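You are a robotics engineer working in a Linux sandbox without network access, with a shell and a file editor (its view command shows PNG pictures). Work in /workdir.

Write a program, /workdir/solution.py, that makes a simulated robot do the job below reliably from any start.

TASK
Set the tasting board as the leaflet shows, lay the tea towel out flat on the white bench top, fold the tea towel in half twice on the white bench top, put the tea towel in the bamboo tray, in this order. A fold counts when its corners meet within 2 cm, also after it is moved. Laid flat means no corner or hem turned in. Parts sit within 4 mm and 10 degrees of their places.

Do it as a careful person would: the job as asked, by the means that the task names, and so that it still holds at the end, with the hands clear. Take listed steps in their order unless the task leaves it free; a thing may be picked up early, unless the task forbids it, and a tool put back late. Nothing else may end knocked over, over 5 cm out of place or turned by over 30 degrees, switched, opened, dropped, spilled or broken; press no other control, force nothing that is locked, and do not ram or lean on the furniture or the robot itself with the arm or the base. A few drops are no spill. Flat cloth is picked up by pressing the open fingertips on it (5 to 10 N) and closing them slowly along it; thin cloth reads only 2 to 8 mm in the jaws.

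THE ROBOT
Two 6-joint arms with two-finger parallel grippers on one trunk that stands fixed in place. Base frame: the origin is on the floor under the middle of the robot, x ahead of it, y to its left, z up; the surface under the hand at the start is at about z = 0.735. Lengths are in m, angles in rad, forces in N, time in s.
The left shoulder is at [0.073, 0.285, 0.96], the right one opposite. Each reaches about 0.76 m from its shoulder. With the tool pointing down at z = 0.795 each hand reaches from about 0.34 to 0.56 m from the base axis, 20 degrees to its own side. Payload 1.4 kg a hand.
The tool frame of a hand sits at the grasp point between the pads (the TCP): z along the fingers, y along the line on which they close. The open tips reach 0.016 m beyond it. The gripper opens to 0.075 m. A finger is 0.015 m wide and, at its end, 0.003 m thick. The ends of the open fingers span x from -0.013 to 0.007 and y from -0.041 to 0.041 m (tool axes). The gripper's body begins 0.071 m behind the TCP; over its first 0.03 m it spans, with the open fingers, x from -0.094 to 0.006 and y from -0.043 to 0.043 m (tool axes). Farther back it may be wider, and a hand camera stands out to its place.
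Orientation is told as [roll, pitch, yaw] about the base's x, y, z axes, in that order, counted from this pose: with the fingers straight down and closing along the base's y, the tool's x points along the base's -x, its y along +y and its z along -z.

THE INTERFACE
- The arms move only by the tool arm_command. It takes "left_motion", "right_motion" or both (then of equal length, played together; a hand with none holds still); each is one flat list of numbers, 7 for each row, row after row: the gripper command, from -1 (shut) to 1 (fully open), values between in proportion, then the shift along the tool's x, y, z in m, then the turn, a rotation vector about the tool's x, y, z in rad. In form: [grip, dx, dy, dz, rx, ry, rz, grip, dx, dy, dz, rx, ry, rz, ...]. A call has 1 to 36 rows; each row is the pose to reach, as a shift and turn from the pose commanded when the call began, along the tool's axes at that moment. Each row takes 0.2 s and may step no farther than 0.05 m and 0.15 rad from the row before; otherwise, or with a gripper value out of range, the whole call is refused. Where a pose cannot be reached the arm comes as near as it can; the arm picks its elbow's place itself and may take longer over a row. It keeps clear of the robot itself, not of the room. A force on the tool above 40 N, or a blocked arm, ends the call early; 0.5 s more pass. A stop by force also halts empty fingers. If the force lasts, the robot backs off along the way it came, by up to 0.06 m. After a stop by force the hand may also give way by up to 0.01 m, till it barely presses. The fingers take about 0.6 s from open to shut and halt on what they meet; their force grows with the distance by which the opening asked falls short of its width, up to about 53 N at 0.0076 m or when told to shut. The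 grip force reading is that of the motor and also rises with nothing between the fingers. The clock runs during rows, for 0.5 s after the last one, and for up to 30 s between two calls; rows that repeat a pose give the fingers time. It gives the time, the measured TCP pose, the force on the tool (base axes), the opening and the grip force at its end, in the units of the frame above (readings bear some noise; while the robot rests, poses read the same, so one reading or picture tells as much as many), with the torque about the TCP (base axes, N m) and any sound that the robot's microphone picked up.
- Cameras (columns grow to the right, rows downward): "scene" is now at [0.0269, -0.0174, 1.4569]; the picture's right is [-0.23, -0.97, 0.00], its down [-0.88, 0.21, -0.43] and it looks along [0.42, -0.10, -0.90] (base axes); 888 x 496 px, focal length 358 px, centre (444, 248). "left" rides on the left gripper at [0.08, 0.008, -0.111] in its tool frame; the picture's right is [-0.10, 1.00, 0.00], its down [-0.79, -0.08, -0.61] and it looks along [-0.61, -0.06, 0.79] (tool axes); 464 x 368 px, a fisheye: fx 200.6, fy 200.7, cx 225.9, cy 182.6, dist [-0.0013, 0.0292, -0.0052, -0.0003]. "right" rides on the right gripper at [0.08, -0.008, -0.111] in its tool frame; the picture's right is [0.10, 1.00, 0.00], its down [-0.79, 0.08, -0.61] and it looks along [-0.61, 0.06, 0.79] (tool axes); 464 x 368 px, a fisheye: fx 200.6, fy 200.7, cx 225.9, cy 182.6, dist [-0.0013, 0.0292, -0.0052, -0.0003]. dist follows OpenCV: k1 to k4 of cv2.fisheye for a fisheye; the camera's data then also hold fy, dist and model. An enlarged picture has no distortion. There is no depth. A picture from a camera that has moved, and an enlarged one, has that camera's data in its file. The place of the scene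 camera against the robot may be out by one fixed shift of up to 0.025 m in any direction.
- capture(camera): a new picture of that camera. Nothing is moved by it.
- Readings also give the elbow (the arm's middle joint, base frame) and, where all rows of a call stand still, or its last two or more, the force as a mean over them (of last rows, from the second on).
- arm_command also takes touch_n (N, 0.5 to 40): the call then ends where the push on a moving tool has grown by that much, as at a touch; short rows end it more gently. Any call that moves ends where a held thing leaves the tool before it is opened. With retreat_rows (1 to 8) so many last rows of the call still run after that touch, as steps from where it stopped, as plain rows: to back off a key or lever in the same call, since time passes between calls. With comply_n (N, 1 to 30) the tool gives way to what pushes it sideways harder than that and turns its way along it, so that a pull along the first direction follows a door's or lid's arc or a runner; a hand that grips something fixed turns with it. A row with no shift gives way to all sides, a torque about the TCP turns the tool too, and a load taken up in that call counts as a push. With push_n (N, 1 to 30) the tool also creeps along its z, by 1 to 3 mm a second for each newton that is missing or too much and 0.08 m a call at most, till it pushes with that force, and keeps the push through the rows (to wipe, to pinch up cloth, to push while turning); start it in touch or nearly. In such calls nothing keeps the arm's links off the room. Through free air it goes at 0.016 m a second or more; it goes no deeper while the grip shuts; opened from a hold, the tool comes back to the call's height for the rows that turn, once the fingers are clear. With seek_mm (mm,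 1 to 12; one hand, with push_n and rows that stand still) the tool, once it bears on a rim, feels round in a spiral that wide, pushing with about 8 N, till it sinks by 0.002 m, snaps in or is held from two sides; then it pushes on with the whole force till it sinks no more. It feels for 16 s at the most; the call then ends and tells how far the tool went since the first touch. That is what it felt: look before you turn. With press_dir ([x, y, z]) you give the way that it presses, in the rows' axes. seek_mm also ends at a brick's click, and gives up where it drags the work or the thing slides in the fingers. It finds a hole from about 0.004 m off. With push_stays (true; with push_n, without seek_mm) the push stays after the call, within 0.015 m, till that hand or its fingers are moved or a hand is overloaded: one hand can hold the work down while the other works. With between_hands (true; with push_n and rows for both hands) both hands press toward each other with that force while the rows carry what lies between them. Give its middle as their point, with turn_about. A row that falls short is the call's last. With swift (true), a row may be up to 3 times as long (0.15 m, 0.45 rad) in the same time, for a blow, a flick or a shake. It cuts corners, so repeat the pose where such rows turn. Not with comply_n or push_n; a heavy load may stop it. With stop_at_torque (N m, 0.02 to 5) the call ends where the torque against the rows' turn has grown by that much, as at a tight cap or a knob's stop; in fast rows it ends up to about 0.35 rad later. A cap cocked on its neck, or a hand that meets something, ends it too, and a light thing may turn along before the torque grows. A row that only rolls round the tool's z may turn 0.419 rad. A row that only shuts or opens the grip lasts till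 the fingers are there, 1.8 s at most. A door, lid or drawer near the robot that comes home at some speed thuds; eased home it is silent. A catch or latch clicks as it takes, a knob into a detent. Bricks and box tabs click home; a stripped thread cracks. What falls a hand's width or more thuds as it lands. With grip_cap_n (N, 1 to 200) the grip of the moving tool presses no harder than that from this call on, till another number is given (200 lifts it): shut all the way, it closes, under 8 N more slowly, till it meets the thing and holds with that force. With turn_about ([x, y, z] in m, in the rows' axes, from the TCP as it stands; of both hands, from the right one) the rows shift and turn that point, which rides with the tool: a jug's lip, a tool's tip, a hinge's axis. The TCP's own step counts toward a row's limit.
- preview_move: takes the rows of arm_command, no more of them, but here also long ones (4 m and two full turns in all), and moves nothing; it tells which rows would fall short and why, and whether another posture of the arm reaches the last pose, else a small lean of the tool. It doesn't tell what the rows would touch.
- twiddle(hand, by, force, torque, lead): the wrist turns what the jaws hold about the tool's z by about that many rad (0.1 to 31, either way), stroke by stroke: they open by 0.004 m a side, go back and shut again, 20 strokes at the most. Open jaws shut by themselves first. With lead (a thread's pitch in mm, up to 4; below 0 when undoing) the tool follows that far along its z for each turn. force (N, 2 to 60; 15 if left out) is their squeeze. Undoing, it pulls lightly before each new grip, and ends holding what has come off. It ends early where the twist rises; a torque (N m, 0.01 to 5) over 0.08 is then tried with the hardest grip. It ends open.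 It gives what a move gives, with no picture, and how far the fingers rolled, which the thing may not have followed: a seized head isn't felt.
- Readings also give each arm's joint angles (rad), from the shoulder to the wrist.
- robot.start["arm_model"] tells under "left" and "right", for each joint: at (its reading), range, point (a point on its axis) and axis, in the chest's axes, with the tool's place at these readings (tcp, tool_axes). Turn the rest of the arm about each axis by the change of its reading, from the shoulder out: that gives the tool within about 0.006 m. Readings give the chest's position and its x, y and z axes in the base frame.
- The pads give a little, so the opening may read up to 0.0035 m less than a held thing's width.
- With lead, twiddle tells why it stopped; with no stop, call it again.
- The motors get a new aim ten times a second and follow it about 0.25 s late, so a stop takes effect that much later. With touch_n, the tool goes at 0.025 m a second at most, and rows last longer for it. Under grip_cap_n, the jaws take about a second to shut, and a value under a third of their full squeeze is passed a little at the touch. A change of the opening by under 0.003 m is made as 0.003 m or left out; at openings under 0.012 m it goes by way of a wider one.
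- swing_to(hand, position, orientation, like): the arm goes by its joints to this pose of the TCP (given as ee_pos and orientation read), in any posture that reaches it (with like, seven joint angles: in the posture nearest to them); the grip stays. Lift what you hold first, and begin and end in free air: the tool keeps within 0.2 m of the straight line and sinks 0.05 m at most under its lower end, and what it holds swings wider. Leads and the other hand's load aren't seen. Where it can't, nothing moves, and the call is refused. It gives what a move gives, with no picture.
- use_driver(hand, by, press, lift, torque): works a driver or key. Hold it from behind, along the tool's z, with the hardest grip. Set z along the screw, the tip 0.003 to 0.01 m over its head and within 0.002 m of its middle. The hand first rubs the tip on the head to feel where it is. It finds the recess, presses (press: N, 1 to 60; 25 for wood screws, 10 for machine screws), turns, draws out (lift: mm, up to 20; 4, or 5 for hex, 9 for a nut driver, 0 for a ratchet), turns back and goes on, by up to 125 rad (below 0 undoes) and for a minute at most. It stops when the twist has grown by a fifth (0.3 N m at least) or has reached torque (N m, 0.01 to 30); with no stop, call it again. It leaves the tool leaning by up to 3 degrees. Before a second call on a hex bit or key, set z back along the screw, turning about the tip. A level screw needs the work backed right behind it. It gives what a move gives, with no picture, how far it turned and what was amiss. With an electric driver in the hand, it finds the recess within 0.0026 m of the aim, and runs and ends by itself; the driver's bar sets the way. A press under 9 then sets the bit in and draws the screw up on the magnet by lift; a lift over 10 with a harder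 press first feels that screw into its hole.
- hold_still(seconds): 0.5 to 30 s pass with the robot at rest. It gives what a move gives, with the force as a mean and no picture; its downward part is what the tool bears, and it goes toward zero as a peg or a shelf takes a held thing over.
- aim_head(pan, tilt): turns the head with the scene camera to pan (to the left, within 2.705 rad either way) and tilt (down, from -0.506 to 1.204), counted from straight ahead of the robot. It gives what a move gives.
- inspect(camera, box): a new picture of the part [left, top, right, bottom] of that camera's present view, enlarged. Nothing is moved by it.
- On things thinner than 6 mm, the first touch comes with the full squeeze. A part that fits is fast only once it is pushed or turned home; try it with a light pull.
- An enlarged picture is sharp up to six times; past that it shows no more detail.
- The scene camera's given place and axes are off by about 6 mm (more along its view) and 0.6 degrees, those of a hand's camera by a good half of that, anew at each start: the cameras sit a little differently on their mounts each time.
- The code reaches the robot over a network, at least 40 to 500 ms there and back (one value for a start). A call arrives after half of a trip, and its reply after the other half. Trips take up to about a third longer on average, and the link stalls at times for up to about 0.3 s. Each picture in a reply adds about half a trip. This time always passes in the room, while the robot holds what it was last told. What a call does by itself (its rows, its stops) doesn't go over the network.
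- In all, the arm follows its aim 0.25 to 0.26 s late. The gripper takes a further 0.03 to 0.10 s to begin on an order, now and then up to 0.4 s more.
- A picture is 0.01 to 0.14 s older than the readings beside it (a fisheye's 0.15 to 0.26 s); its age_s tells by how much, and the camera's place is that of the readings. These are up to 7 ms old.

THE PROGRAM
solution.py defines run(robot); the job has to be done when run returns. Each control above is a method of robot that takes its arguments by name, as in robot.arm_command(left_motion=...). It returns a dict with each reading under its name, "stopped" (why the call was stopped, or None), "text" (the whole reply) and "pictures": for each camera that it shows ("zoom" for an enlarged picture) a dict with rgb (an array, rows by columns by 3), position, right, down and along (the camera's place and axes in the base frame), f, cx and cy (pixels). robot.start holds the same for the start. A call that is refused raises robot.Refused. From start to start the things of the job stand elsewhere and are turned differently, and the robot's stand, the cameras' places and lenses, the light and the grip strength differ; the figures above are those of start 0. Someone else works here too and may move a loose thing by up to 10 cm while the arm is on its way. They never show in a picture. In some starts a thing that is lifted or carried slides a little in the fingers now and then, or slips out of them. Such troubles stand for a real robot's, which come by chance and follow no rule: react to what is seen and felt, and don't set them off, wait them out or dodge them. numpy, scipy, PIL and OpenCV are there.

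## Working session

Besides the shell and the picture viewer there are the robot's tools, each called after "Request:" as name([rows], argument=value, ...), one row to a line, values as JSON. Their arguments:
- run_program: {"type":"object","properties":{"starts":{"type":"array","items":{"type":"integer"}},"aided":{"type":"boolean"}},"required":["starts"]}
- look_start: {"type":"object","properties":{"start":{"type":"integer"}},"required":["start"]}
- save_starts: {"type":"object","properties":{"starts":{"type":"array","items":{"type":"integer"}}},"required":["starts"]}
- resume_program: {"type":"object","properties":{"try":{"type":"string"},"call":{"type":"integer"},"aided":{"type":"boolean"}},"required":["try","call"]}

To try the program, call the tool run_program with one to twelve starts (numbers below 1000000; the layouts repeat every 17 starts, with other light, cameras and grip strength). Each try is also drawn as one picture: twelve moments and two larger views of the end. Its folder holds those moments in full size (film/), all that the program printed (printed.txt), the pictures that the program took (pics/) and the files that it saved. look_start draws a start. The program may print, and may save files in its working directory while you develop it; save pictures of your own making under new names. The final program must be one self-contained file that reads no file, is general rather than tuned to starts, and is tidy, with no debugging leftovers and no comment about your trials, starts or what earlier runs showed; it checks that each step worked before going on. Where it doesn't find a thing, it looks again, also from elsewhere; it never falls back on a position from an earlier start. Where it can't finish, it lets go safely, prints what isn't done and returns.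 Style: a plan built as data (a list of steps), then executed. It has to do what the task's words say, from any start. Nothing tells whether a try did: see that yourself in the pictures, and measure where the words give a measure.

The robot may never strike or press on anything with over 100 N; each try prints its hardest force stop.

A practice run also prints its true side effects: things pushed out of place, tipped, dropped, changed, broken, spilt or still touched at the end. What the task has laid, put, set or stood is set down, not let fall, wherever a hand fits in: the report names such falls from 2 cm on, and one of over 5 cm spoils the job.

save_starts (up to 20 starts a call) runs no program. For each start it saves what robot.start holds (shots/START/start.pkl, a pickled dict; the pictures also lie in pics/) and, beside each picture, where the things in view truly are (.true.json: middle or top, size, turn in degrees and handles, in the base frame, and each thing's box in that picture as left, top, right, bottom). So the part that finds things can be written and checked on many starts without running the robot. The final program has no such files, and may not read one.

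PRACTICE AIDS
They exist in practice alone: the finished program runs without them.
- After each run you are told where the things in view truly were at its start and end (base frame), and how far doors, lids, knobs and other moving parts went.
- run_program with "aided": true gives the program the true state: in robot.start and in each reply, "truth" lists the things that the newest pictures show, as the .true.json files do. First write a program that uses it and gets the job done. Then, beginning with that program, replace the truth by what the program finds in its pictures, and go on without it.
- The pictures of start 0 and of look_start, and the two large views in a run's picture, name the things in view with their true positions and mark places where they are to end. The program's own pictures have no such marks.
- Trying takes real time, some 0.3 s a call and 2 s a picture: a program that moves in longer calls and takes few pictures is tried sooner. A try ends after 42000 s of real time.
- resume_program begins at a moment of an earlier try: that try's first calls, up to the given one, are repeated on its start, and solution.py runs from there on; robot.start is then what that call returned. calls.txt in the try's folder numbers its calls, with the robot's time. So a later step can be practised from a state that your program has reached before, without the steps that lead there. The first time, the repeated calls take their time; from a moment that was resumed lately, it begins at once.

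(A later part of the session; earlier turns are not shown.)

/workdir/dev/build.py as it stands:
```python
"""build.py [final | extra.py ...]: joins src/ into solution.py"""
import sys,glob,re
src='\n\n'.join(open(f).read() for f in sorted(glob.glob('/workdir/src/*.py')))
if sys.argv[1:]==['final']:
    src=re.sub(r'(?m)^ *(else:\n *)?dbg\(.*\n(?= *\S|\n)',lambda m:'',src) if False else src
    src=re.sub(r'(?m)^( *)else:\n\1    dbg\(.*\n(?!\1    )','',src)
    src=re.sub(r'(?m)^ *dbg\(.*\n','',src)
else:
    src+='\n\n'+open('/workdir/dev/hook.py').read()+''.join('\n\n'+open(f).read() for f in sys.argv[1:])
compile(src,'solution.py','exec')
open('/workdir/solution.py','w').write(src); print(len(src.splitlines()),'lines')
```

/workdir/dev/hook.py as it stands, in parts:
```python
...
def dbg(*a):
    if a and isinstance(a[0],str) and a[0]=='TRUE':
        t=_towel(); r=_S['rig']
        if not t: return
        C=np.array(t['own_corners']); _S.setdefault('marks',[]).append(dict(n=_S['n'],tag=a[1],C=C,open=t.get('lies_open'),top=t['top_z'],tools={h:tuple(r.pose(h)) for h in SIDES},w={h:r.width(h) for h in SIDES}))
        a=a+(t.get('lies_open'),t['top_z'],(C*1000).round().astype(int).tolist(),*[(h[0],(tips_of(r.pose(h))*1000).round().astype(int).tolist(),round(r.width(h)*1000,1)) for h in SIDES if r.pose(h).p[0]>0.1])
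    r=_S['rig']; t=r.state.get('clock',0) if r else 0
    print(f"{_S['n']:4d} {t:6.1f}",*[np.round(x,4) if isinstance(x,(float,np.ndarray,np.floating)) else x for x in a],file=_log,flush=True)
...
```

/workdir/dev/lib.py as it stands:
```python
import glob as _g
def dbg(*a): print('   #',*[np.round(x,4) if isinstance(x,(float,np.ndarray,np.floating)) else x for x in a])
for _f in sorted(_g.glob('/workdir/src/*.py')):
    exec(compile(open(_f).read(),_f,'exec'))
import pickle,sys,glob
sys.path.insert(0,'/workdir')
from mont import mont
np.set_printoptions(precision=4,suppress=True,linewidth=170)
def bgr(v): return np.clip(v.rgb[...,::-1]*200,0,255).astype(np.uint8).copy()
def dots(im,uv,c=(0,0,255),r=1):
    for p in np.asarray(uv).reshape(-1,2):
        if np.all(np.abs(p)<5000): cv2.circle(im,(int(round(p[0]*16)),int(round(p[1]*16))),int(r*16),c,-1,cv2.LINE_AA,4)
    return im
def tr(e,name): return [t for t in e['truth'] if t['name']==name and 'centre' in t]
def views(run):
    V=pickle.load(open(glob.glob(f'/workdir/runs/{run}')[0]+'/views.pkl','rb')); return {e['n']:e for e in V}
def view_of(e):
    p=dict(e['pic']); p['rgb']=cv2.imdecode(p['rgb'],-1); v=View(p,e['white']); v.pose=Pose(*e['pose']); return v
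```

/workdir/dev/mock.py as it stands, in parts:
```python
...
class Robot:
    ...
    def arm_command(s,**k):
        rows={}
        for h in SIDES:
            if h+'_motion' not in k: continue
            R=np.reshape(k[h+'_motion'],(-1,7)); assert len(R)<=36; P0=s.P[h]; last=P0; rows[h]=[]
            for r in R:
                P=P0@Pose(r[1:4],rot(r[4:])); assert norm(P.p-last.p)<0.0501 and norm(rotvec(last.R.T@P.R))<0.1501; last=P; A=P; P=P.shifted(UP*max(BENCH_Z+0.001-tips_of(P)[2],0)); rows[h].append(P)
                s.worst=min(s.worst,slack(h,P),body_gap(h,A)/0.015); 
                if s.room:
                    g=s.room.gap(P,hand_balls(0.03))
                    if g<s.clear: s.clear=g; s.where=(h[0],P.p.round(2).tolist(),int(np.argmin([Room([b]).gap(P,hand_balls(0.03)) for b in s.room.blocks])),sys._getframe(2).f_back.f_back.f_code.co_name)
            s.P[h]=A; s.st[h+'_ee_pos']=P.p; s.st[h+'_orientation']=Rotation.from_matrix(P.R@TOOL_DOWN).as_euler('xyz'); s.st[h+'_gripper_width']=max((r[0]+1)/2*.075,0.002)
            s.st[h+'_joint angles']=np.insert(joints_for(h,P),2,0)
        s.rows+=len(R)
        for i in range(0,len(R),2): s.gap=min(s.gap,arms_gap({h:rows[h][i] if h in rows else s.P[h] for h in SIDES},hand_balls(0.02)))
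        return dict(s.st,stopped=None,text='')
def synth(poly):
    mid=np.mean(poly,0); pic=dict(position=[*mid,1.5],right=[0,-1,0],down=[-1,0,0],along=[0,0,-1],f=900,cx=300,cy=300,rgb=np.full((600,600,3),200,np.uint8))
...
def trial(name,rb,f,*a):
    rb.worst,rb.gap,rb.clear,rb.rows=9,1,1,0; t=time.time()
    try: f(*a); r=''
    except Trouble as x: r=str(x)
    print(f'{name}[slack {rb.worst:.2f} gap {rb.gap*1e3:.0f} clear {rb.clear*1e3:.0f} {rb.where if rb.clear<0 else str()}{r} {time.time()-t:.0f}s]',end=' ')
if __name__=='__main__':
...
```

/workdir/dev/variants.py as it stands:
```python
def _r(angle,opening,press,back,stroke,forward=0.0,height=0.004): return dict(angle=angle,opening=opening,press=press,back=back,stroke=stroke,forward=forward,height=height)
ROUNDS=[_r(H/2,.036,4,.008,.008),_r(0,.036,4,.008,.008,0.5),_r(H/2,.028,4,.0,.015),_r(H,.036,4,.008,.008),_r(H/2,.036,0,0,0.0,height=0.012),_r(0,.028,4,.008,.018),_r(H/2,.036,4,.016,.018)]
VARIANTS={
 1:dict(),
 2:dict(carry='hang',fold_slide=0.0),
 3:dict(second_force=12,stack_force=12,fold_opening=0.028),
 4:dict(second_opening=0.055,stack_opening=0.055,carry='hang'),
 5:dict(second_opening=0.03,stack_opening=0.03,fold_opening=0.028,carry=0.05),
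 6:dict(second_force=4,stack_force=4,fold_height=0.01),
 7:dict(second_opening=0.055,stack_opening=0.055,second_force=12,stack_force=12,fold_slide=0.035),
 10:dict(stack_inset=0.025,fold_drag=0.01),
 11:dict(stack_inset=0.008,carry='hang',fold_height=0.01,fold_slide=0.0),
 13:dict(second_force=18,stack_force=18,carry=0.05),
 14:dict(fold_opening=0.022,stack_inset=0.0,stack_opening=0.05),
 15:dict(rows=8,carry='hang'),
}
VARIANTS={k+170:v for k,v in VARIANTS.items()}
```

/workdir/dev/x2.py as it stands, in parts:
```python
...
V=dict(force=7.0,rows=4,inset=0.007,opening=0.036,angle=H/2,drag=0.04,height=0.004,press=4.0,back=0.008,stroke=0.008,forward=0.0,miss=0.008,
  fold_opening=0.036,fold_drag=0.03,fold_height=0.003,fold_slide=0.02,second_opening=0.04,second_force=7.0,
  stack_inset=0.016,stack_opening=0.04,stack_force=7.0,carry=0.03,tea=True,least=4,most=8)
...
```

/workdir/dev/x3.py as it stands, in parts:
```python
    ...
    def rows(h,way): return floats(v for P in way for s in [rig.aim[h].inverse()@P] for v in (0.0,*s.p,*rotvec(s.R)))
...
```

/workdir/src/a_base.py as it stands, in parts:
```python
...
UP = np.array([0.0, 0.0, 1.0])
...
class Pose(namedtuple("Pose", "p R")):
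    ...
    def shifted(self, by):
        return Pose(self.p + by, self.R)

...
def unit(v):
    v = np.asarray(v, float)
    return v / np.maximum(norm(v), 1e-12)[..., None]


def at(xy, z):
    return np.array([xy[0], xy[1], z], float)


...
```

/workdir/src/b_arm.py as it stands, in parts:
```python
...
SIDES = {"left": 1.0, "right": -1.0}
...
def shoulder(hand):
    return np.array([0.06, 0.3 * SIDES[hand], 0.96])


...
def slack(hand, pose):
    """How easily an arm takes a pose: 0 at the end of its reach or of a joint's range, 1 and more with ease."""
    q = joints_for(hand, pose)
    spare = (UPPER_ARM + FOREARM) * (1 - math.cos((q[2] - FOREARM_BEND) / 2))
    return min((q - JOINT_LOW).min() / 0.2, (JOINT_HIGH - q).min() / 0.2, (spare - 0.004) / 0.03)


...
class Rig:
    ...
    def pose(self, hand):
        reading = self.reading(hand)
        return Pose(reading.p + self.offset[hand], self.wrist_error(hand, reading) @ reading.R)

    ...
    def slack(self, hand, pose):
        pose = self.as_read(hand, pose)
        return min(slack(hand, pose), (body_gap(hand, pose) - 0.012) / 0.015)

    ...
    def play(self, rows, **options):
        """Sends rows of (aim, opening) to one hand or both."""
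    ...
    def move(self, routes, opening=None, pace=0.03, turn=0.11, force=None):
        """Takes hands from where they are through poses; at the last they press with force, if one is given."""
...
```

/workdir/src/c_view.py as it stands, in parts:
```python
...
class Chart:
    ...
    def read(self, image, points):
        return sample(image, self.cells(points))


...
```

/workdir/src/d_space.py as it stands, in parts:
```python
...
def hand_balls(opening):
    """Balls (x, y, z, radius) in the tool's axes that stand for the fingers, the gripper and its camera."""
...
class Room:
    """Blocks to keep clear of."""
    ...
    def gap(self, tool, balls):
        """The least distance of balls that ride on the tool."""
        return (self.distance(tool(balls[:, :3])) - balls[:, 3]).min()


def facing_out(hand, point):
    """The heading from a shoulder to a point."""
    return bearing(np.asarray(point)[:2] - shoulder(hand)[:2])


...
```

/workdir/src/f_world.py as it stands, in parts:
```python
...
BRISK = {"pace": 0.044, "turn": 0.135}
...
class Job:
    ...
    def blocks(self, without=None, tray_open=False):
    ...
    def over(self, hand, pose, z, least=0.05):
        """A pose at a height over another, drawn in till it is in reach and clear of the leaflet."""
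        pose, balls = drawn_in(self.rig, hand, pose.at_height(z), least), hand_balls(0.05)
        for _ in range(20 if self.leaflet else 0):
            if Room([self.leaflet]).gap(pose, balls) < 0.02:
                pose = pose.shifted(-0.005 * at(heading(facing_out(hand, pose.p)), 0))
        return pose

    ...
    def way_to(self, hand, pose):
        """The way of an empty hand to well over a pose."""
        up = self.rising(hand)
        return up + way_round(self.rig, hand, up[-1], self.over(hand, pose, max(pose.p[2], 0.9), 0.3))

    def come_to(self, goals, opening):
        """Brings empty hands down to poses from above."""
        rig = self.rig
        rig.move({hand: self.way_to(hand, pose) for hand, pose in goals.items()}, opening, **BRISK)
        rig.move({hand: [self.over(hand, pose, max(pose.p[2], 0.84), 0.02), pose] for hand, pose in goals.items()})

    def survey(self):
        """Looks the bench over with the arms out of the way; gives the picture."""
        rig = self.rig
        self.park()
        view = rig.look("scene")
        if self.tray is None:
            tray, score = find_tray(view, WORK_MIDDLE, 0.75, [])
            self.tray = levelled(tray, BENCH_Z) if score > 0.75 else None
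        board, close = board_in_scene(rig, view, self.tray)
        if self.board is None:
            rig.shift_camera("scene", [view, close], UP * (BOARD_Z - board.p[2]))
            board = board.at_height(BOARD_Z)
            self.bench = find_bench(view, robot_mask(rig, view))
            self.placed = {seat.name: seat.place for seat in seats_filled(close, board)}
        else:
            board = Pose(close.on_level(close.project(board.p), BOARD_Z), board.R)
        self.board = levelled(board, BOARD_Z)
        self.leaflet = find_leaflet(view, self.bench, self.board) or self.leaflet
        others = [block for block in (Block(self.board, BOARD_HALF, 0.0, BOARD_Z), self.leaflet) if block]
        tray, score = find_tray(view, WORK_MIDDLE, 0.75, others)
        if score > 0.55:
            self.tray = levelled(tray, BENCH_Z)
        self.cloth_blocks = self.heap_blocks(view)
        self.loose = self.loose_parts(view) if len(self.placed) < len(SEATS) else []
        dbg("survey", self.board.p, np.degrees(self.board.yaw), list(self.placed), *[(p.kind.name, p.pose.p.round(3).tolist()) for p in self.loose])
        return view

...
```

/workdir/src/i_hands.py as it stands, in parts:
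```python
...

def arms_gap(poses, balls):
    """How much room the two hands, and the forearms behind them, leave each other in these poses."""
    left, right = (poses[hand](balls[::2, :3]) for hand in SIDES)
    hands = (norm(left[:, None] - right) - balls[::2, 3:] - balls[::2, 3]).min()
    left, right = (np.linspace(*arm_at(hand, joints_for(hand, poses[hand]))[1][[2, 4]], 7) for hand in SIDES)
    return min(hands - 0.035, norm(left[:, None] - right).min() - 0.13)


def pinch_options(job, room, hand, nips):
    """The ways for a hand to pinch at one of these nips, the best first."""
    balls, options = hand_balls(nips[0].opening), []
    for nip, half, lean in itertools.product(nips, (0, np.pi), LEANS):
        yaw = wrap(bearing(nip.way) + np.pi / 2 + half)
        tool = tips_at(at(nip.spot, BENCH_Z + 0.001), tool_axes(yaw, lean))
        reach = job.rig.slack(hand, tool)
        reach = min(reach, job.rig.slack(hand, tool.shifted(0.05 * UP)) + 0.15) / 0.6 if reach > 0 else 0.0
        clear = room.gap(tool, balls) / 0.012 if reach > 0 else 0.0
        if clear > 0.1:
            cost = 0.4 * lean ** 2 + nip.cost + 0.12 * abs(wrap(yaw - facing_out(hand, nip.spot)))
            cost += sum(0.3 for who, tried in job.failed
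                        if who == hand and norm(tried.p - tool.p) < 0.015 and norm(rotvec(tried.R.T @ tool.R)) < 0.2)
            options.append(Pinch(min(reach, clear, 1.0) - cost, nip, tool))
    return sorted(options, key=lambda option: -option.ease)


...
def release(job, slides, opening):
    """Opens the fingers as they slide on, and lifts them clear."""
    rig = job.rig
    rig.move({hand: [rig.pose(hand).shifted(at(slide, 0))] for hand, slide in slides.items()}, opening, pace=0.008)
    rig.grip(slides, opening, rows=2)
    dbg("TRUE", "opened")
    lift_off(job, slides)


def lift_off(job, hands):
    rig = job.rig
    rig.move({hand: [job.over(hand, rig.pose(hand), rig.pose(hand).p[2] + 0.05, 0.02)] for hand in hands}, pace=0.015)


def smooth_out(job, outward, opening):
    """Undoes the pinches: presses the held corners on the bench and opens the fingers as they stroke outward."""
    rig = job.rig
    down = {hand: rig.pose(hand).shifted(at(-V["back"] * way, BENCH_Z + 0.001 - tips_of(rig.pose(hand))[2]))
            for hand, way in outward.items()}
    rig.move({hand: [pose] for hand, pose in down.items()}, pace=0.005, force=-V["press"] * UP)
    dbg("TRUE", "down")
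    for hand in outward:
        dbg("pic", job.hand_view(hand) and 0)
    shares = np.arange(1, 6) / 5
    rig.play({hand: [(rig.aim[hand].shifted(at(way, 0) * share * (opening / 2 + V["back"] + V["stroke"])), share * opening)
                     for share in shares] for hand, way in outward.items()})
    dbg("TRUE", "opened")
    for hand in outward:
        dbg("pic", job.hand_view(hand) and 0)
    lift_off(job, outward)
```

```bash
cd /workdir/dev; python3 - <<'E'
import re
p='../src/i_hands.py'; s=open(p).read()
old=s[s.index("    shares = np.arange(1, 6) / 5\n"):s.index('    dbg("TRUE", "opened")\n    for hand in outward:')]
new='''    room, balls, shares = Room(job.blocks()), hand_balls(opening), np.arange(1, 6) / 5
    strokes = {hand: next((by * at(way, 0) for by in np.arange(opening / 2 + V["back"] + V["stroke"], 0, -0.003)
                           if room.gap(rig.pose(hand).shifted(by * at(way, 0)), balls) > 0.004), 0 * UP)
               for hand, way in outward.items()}
    rig.play({hand: [(rig.aim[hand].shifted(share * stroke), share * opening) for share in shares]
              for hand, stroke in strokes.items()})
'''
s=s.replace(old,new); open(p,'w').write(s)
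p='mock.py'; s=open(p).read()
s=s.replace("""        for i in range(0,len(R),2): s.gap=min(s.gap,arms_gap({h:rows[h][i] if h in rows else s.P[h] for h in SIDES},hand_balls(0.02)))""",
"""        for i in range(0,len(R),2):
            g=arms_gap({h:rows[h][i] if h in rows else s.P[h] for h in SIDES},hand_balls(0.02))
            if g<s.gap: s.gap=g; s.gwhere=[f.name for f in __import__('traceback').extract_stack() if f.name not in('move','play','call','_c','arm_command','trial','<module>')][-3:]""")
s=s.replace("{rb.where if rb.clear<0 else str()}","{rb.where if rb.clear<0 else str()}{rb.gwhere if rb.gap<0 else str()}")
open(p,'w').write(s)
E
python3 build.py x2.py; time python3 mock.py 171 175 184
```

```text
2328 lines
171 [ 0.41  -0.065] 0.0 heap[slack 0.31 gap -3 clear -8 ('r', [0.52, -0.25, 0.75], 3, 'smooth_out')['lay', 'hang_and_lay', 'pinch'] 1s] far[slack 0.13 gap 50 clear -11 ('r', [0.52, -0.26, 0.75], 3, 'smooth_out') 0s] f1[slack 0.07 gap 39 clear 29  1s] [ 0.48 -0.06] 0 f2[slack 0.06 gap -35 clear 25 ['fold_by_crease', 'pinch', 'come_to'] 2s] [ 0.28 -0.05] -75 tray[slack 0.92 gap 395 clear 8  0s] 
175 [0.4 0.1] 0.0 heap[slack 0.10 gap -4 clear 1 ['lay', 'hang_and_lay', 'pinch'] 1s] far[slack 0.30 gap 40 clear 5  0s] f1[slack -0.11 gap 38 clear 11  2s] [0.47 0.12] 15 f2[slack 0.06 gap -31 clear 17 ['fold_again', '<lambda>', 'park'] 4s] [ 0.39 -0.  ] 0 tray[slack -5.29 gap 384 clear 3  0s] 
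184 [0.41  0.085] 0.0 heap[slack 9.00 gap 1000 clear 1000 no two corners of the towel are in reach 1s] far[slack 0.18 gap 127 clear -59 ('r', [0.53, -0.11, 0.75], 4, 'smooth_out') 1s] f1[slack 0.10 gap -32 clear -22 ('r', [0.42, -0.13, 0.91], 4, 'come_to')['fold_by_crease', 'lift_by_edge', 'haul'] 2s] [ 0.4  -0.05] 15 f2[slack 0.95 gap -22 clear -7 ('r', [0.44, -0.15, 0.91], 4, 'come_to')['fold_again', 'fold_by_crease', 'pinch'] 1s] [0.28 0.06] -15 tray[slack 1.20 gap 442 clear 12  0s] 
real	0m19.995s
user	0m19.513s
sys	0m0.196s
```

```bash
cd /workdir/dev; python3 - <<'E'
p='../src/i_hands.py'; s=open(p).read()
i=s.index("def arms_gap("); j=s.index("def pinch_options(")
gap=s[i:j]; s=s[:i]+s[j:]
s=s.replace('''    rig.move({hand: [job.over(hand, rig.pose(hand), rig.pose(hand).p[2] + 0.05, 0.02)] for hand in hands}, pace=0.015)
''','''    up = {hand: job.over(hand, rig.pose(hand), rig.pose(hand).p[2] + 0.05, 0.02) for hand in hands}
    rig.move({hand: [up[hand], aside] for hand, aside in job.parted(up).items()}, pace=0.015)
''')
open(p,'w').write(s)
p='../src/d_space.py'; s=open(p).read()
s=s.replace("def facing_out(",gap+"def facing_out(",1); open(p,'w').write(s)
p='../src/f_world.py'; s=open(p).read()
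old=s[s.index("    def come_to("):s.index("    def survey(")]
new='''    def parted(self, poses):
        """Poses of the hands, moved aside toward their shoulders as far as it takes for them to rise and turn freely."""
        balls, room = hand_balls(0.04), Room(self.blocks())
        for _ in range(15 if len(poses) > 1 else 0):
            if arms_gap(poses, balls) > 0.06:
                break
            steps = {hand: pose.shifted(0.01 * at(unit((shoulder(hand) - pose.p)[:2] + [0.25, 0]), 0))
                     for hand, pose in poses.items()}
            poses = {hand: step if room.gap(step, balls) > 0.015 and self.rig.slack(hand, step) > 0.02 else poses[hand]
                     for hand, step in steps.items()}
        return poses

    def come_to(self, goals, opening):
        """Brings empty hands down to poses from above."""
        rig, aside = self.rig, self.parted(goals)
        rig.move({hand: self.way_to(hand, pose) for hand, pose in aside.items()}, opening, **BRISK)
        rig.move({hand: [self.over(hand, pose, max(pose.p[2], 0.84), 0.02), pose] + [goals[hand]] * (aside is not goals)
                  for hand, pose in aside.items()})

'''
s=s.replace(old,new); open(p,'w').write(s)
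E
python3 build.py x2.py; time python3 mock.py 171 172 173 174 175 176 177 180 181 183 184 185
```

```text
2342 lines
171 [ 0.41  -0.065] 0.0 heap[slack 0.40 gap -9 clear -7 ('r', [0.52, -0.25, 0.75], 3, 'smooth_out')['lay', 'hang_and_lay', 'pinch'] 1s] far[slack 0.14 gap 50 clear -11 ('r', [0.52, -0.26, 0.75], 3, 'smooth_out') 1s] f1[slack 0.03 gap 37 clear 26  2s] [ 0.48 -0.06] 0 f2[slack 0.21 gap -26 clear 25 ['fold_again', 'fold_by_crease', 'pinch'] 2s] [ 0.28 -0.05] -75 tray[slack 0.92 gap 398 clear 8  0s] 
172 [ 0.45  -0.005] 0.0 heap[slack 0.40 gap -9 clear 8 ['lay', 'hang_and_lay', 'pinch'] 1s] far[slack 0.03 gap 70 clear 5  0s] f1[slack 0.08 gap 35 clear 43  3s] [ 0.49 -0.04] 0 f2[slack 0.12 gap -9 clear 26 ['fold_again', 'fold_by_crease', 'pinch'] 1s] [ 0.32 -0.05] -75 tray[slack 0.41 gap 304 clear 13  0s] 
173 [0.44  0.055] 0.0 heap[slack 0.40 gap -9 clear -3 ('r', [0.52, -0.14, 0.78], 13, 'haul')['lay', 'hang_and_lay', 'pinch'] 1s] far[slack 0.02 gap 58 clear 0  1s] f1[slack 0.07 gap 38 clear 39  1s] [0.34 0.04] 15 f2[slack 0.42 gap -19 clear 36 ['fold_again', 'fold_by_crease', 'pinch'] 1s] [0.31 0.12] 75 tray[slack 0.46 gap 470 clear 12  0s] 
174 [0.43 0.01] 0.0 heap[slack 0.40 gap -9 clear 0 ['lay', 'hang_and_lay', 'pinch'] 0s] far[slack 0.06 gap 58 clear 5  0s] f1[slack 0.09 gap 35 clear 21  3s] [0.49 0.05] 30 f2[slack 0.28 gap -16 clear 25 ['fold_again', 'fold_by_crease', 'pinch'] 4s] [ 0.44 -0.02] 0 tray[slack 0.86 gap 352 clear 16  0s] 
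175 [0.4 0.1] 0.0 heap[slack 0.11 gap -12 clear -3 ('l', [0.27, 0.3, 0.76], 8, 'haul')['lay', 'hang_and_lay', 'pinch'] 1s] far[slack 0.33 gap 39 clear 4  0s] f1[slack -0.11 gap 40 clear 10  2s] [0.47 0.12] 15 f2[slack 0.06 gap -12 clear 17 ['fold_again', 'fold_by_crease', 'pinch'] 4s] [ 0.39 -0.  ] 0 tray[slack -5.29 gap 389 clear 3  0s] 
176 [ 0.45 -0.02] 0.0 heap[slack 0.32 gap -9 clear -9 ('r', [0.58, -0.21, 0.76], 3, 'haul')['lay', 'hang_and_lay', 'pinch'] 1s] far[slack 0.11 gap 69 clear -14 ('r', [0.54, -0.22, 0.75], 13, 'smooth_out') 1s] f1[slack 0.49 gap 35 clear 32  1s] [0.4 0. ] -45 f2[slack 0.45 gap -16 clear 36 ['fold_again', 'fold_by_crease', 'pinch'] 3s] [ 0.32 -0.01] -30 tray[slack 0.28 gap 367 clear 12  0s] 
177 [ 0.42 -0.05] 0.0 heap[slack 0.36 gap -9 clear 11 ['lay', 'hang_and_lay', 'pinch'] 0s] far[slack 0.12 gap 53 clear 20  0s] f1[slack -0.13 gap 39 clear 59  3s] [ 0.46 -0.07] -15 f2[slack 0.46 gap -19 clear 19 ['fold_again', 'fold_by_crease', 'pinch'] 2s] [ 0.29 -0.07] -60 tray[slack 0.35 gap 383 clear 13  0s] 
180 [0.41 0.07] 0.0 heap[slack 0.40 gap -3 clear -12 ('r', [0.58, -0.09, 0.77], 4, 'pinch')['lay', 'hang_and_lay', 'pinch'] 1s] far[slack 0.16 gap 44 clear 0  0s] f1[slack 0.16 gap 39 clear -1 ('r', [0.4, -0.13, 0.75], 3, 'release') 1s] [0.44 0.  ] -30 f2[slack 0.32 gap -16 clear 29 ['fold_again', 'fold_by_crease', 'pinch'] 1s] [ 0.28 -0.01] -45 tray[slack 1.21 gap 407 clear 14  0s] 
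181 [0.45  0.025] 0.0 heap[slack 0.25 gap -9 clear -6 ('l', [0.55, 0.22, 0.77], 4, 'haul')['lay', 'hang_and_lay', 'pinch'] 1s] far[slack 0.07 gap 70 clear -6 ('r', [0.55, -0.17, 0.76], 3, 'haul') 0s] f1[slack 0.54 gap 35 clear 38  2s] [0.4  0.05] -45 f2[slack 0.35 gap -18 clear 32 ['fold_again', 'fold_by_crease', 'pinch'] 3s] [ 0.38 -0.04] 15 tray[slack 0.34 gap 353 clear 7  0s] 
183 [ 0.46  -0.065] 0.1 heap[slack 0.32 gap -9 clear 1 ['lay', 'hang_and_lay', 'pinch'] 0s] far[slack 0.15 gap 69 clear 0  0s] f1[slack 0.06 gap 37 clear 32  3s] [ 0.33 -0.02] -15 f2[slack 0.03 gap -35 clear 15 ['fold_again', 'fold_by_crease', 'pinch'] 2s] [ 0.5  -0.03] -75 tray[slack 0.04 gap 325 clear 12  0s] 
184 [0.41  0.085] 0.0 heap[slack 9.00 gap 1000 clear 1000 no two corners of the towel are in reach 1s] far[slack 0.18 gap 127 clear -59 ('r', [0.53, -0.11, 0.75], 4, 'smooth_out') 1s] f1[slack 0.10 gap -28 clear -5 ('l', [0.53, -0.03, 0.76], 4, 'release')['fold_by_crease', 'lift_by_edge', 'haul'] 2s] [ 0.4  -0.05] 15 f2[slack 0.98 gap -27 clear 11 ['fold_again', 'fold_by_crease', 'pinch'] 1s] [0.28 0.06] -15 tray[slack 1.20 gap 448 clear 12  0s] 
185 [0.42 0.01] 0.0 heap[slack 0.30 gap -9 clear -2 ('r', [0.55, -0.18, 0.76], 3, 'haul')['lay', 'hang_and_lay', 'pinch'] 1s] far[slack 0.11 gap 52 clear -3 ('r', [0.55, -0.19, 0.76], 3, 'haul') 1s] f1[slack 0.10 gap 39 clear 33  2s] [0.46 0.03] 15 f2[slack 0.11 gap -13 clear 19 ['fold_again', 'fold_by_crease', 'pinch'] 3s] [ 0.4  -0.02] 15 tray[slack 0.84 gap 328 clear 16  0s] 
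real	1m20.223s
user	1m18.077s
sys	0m0.394s
```

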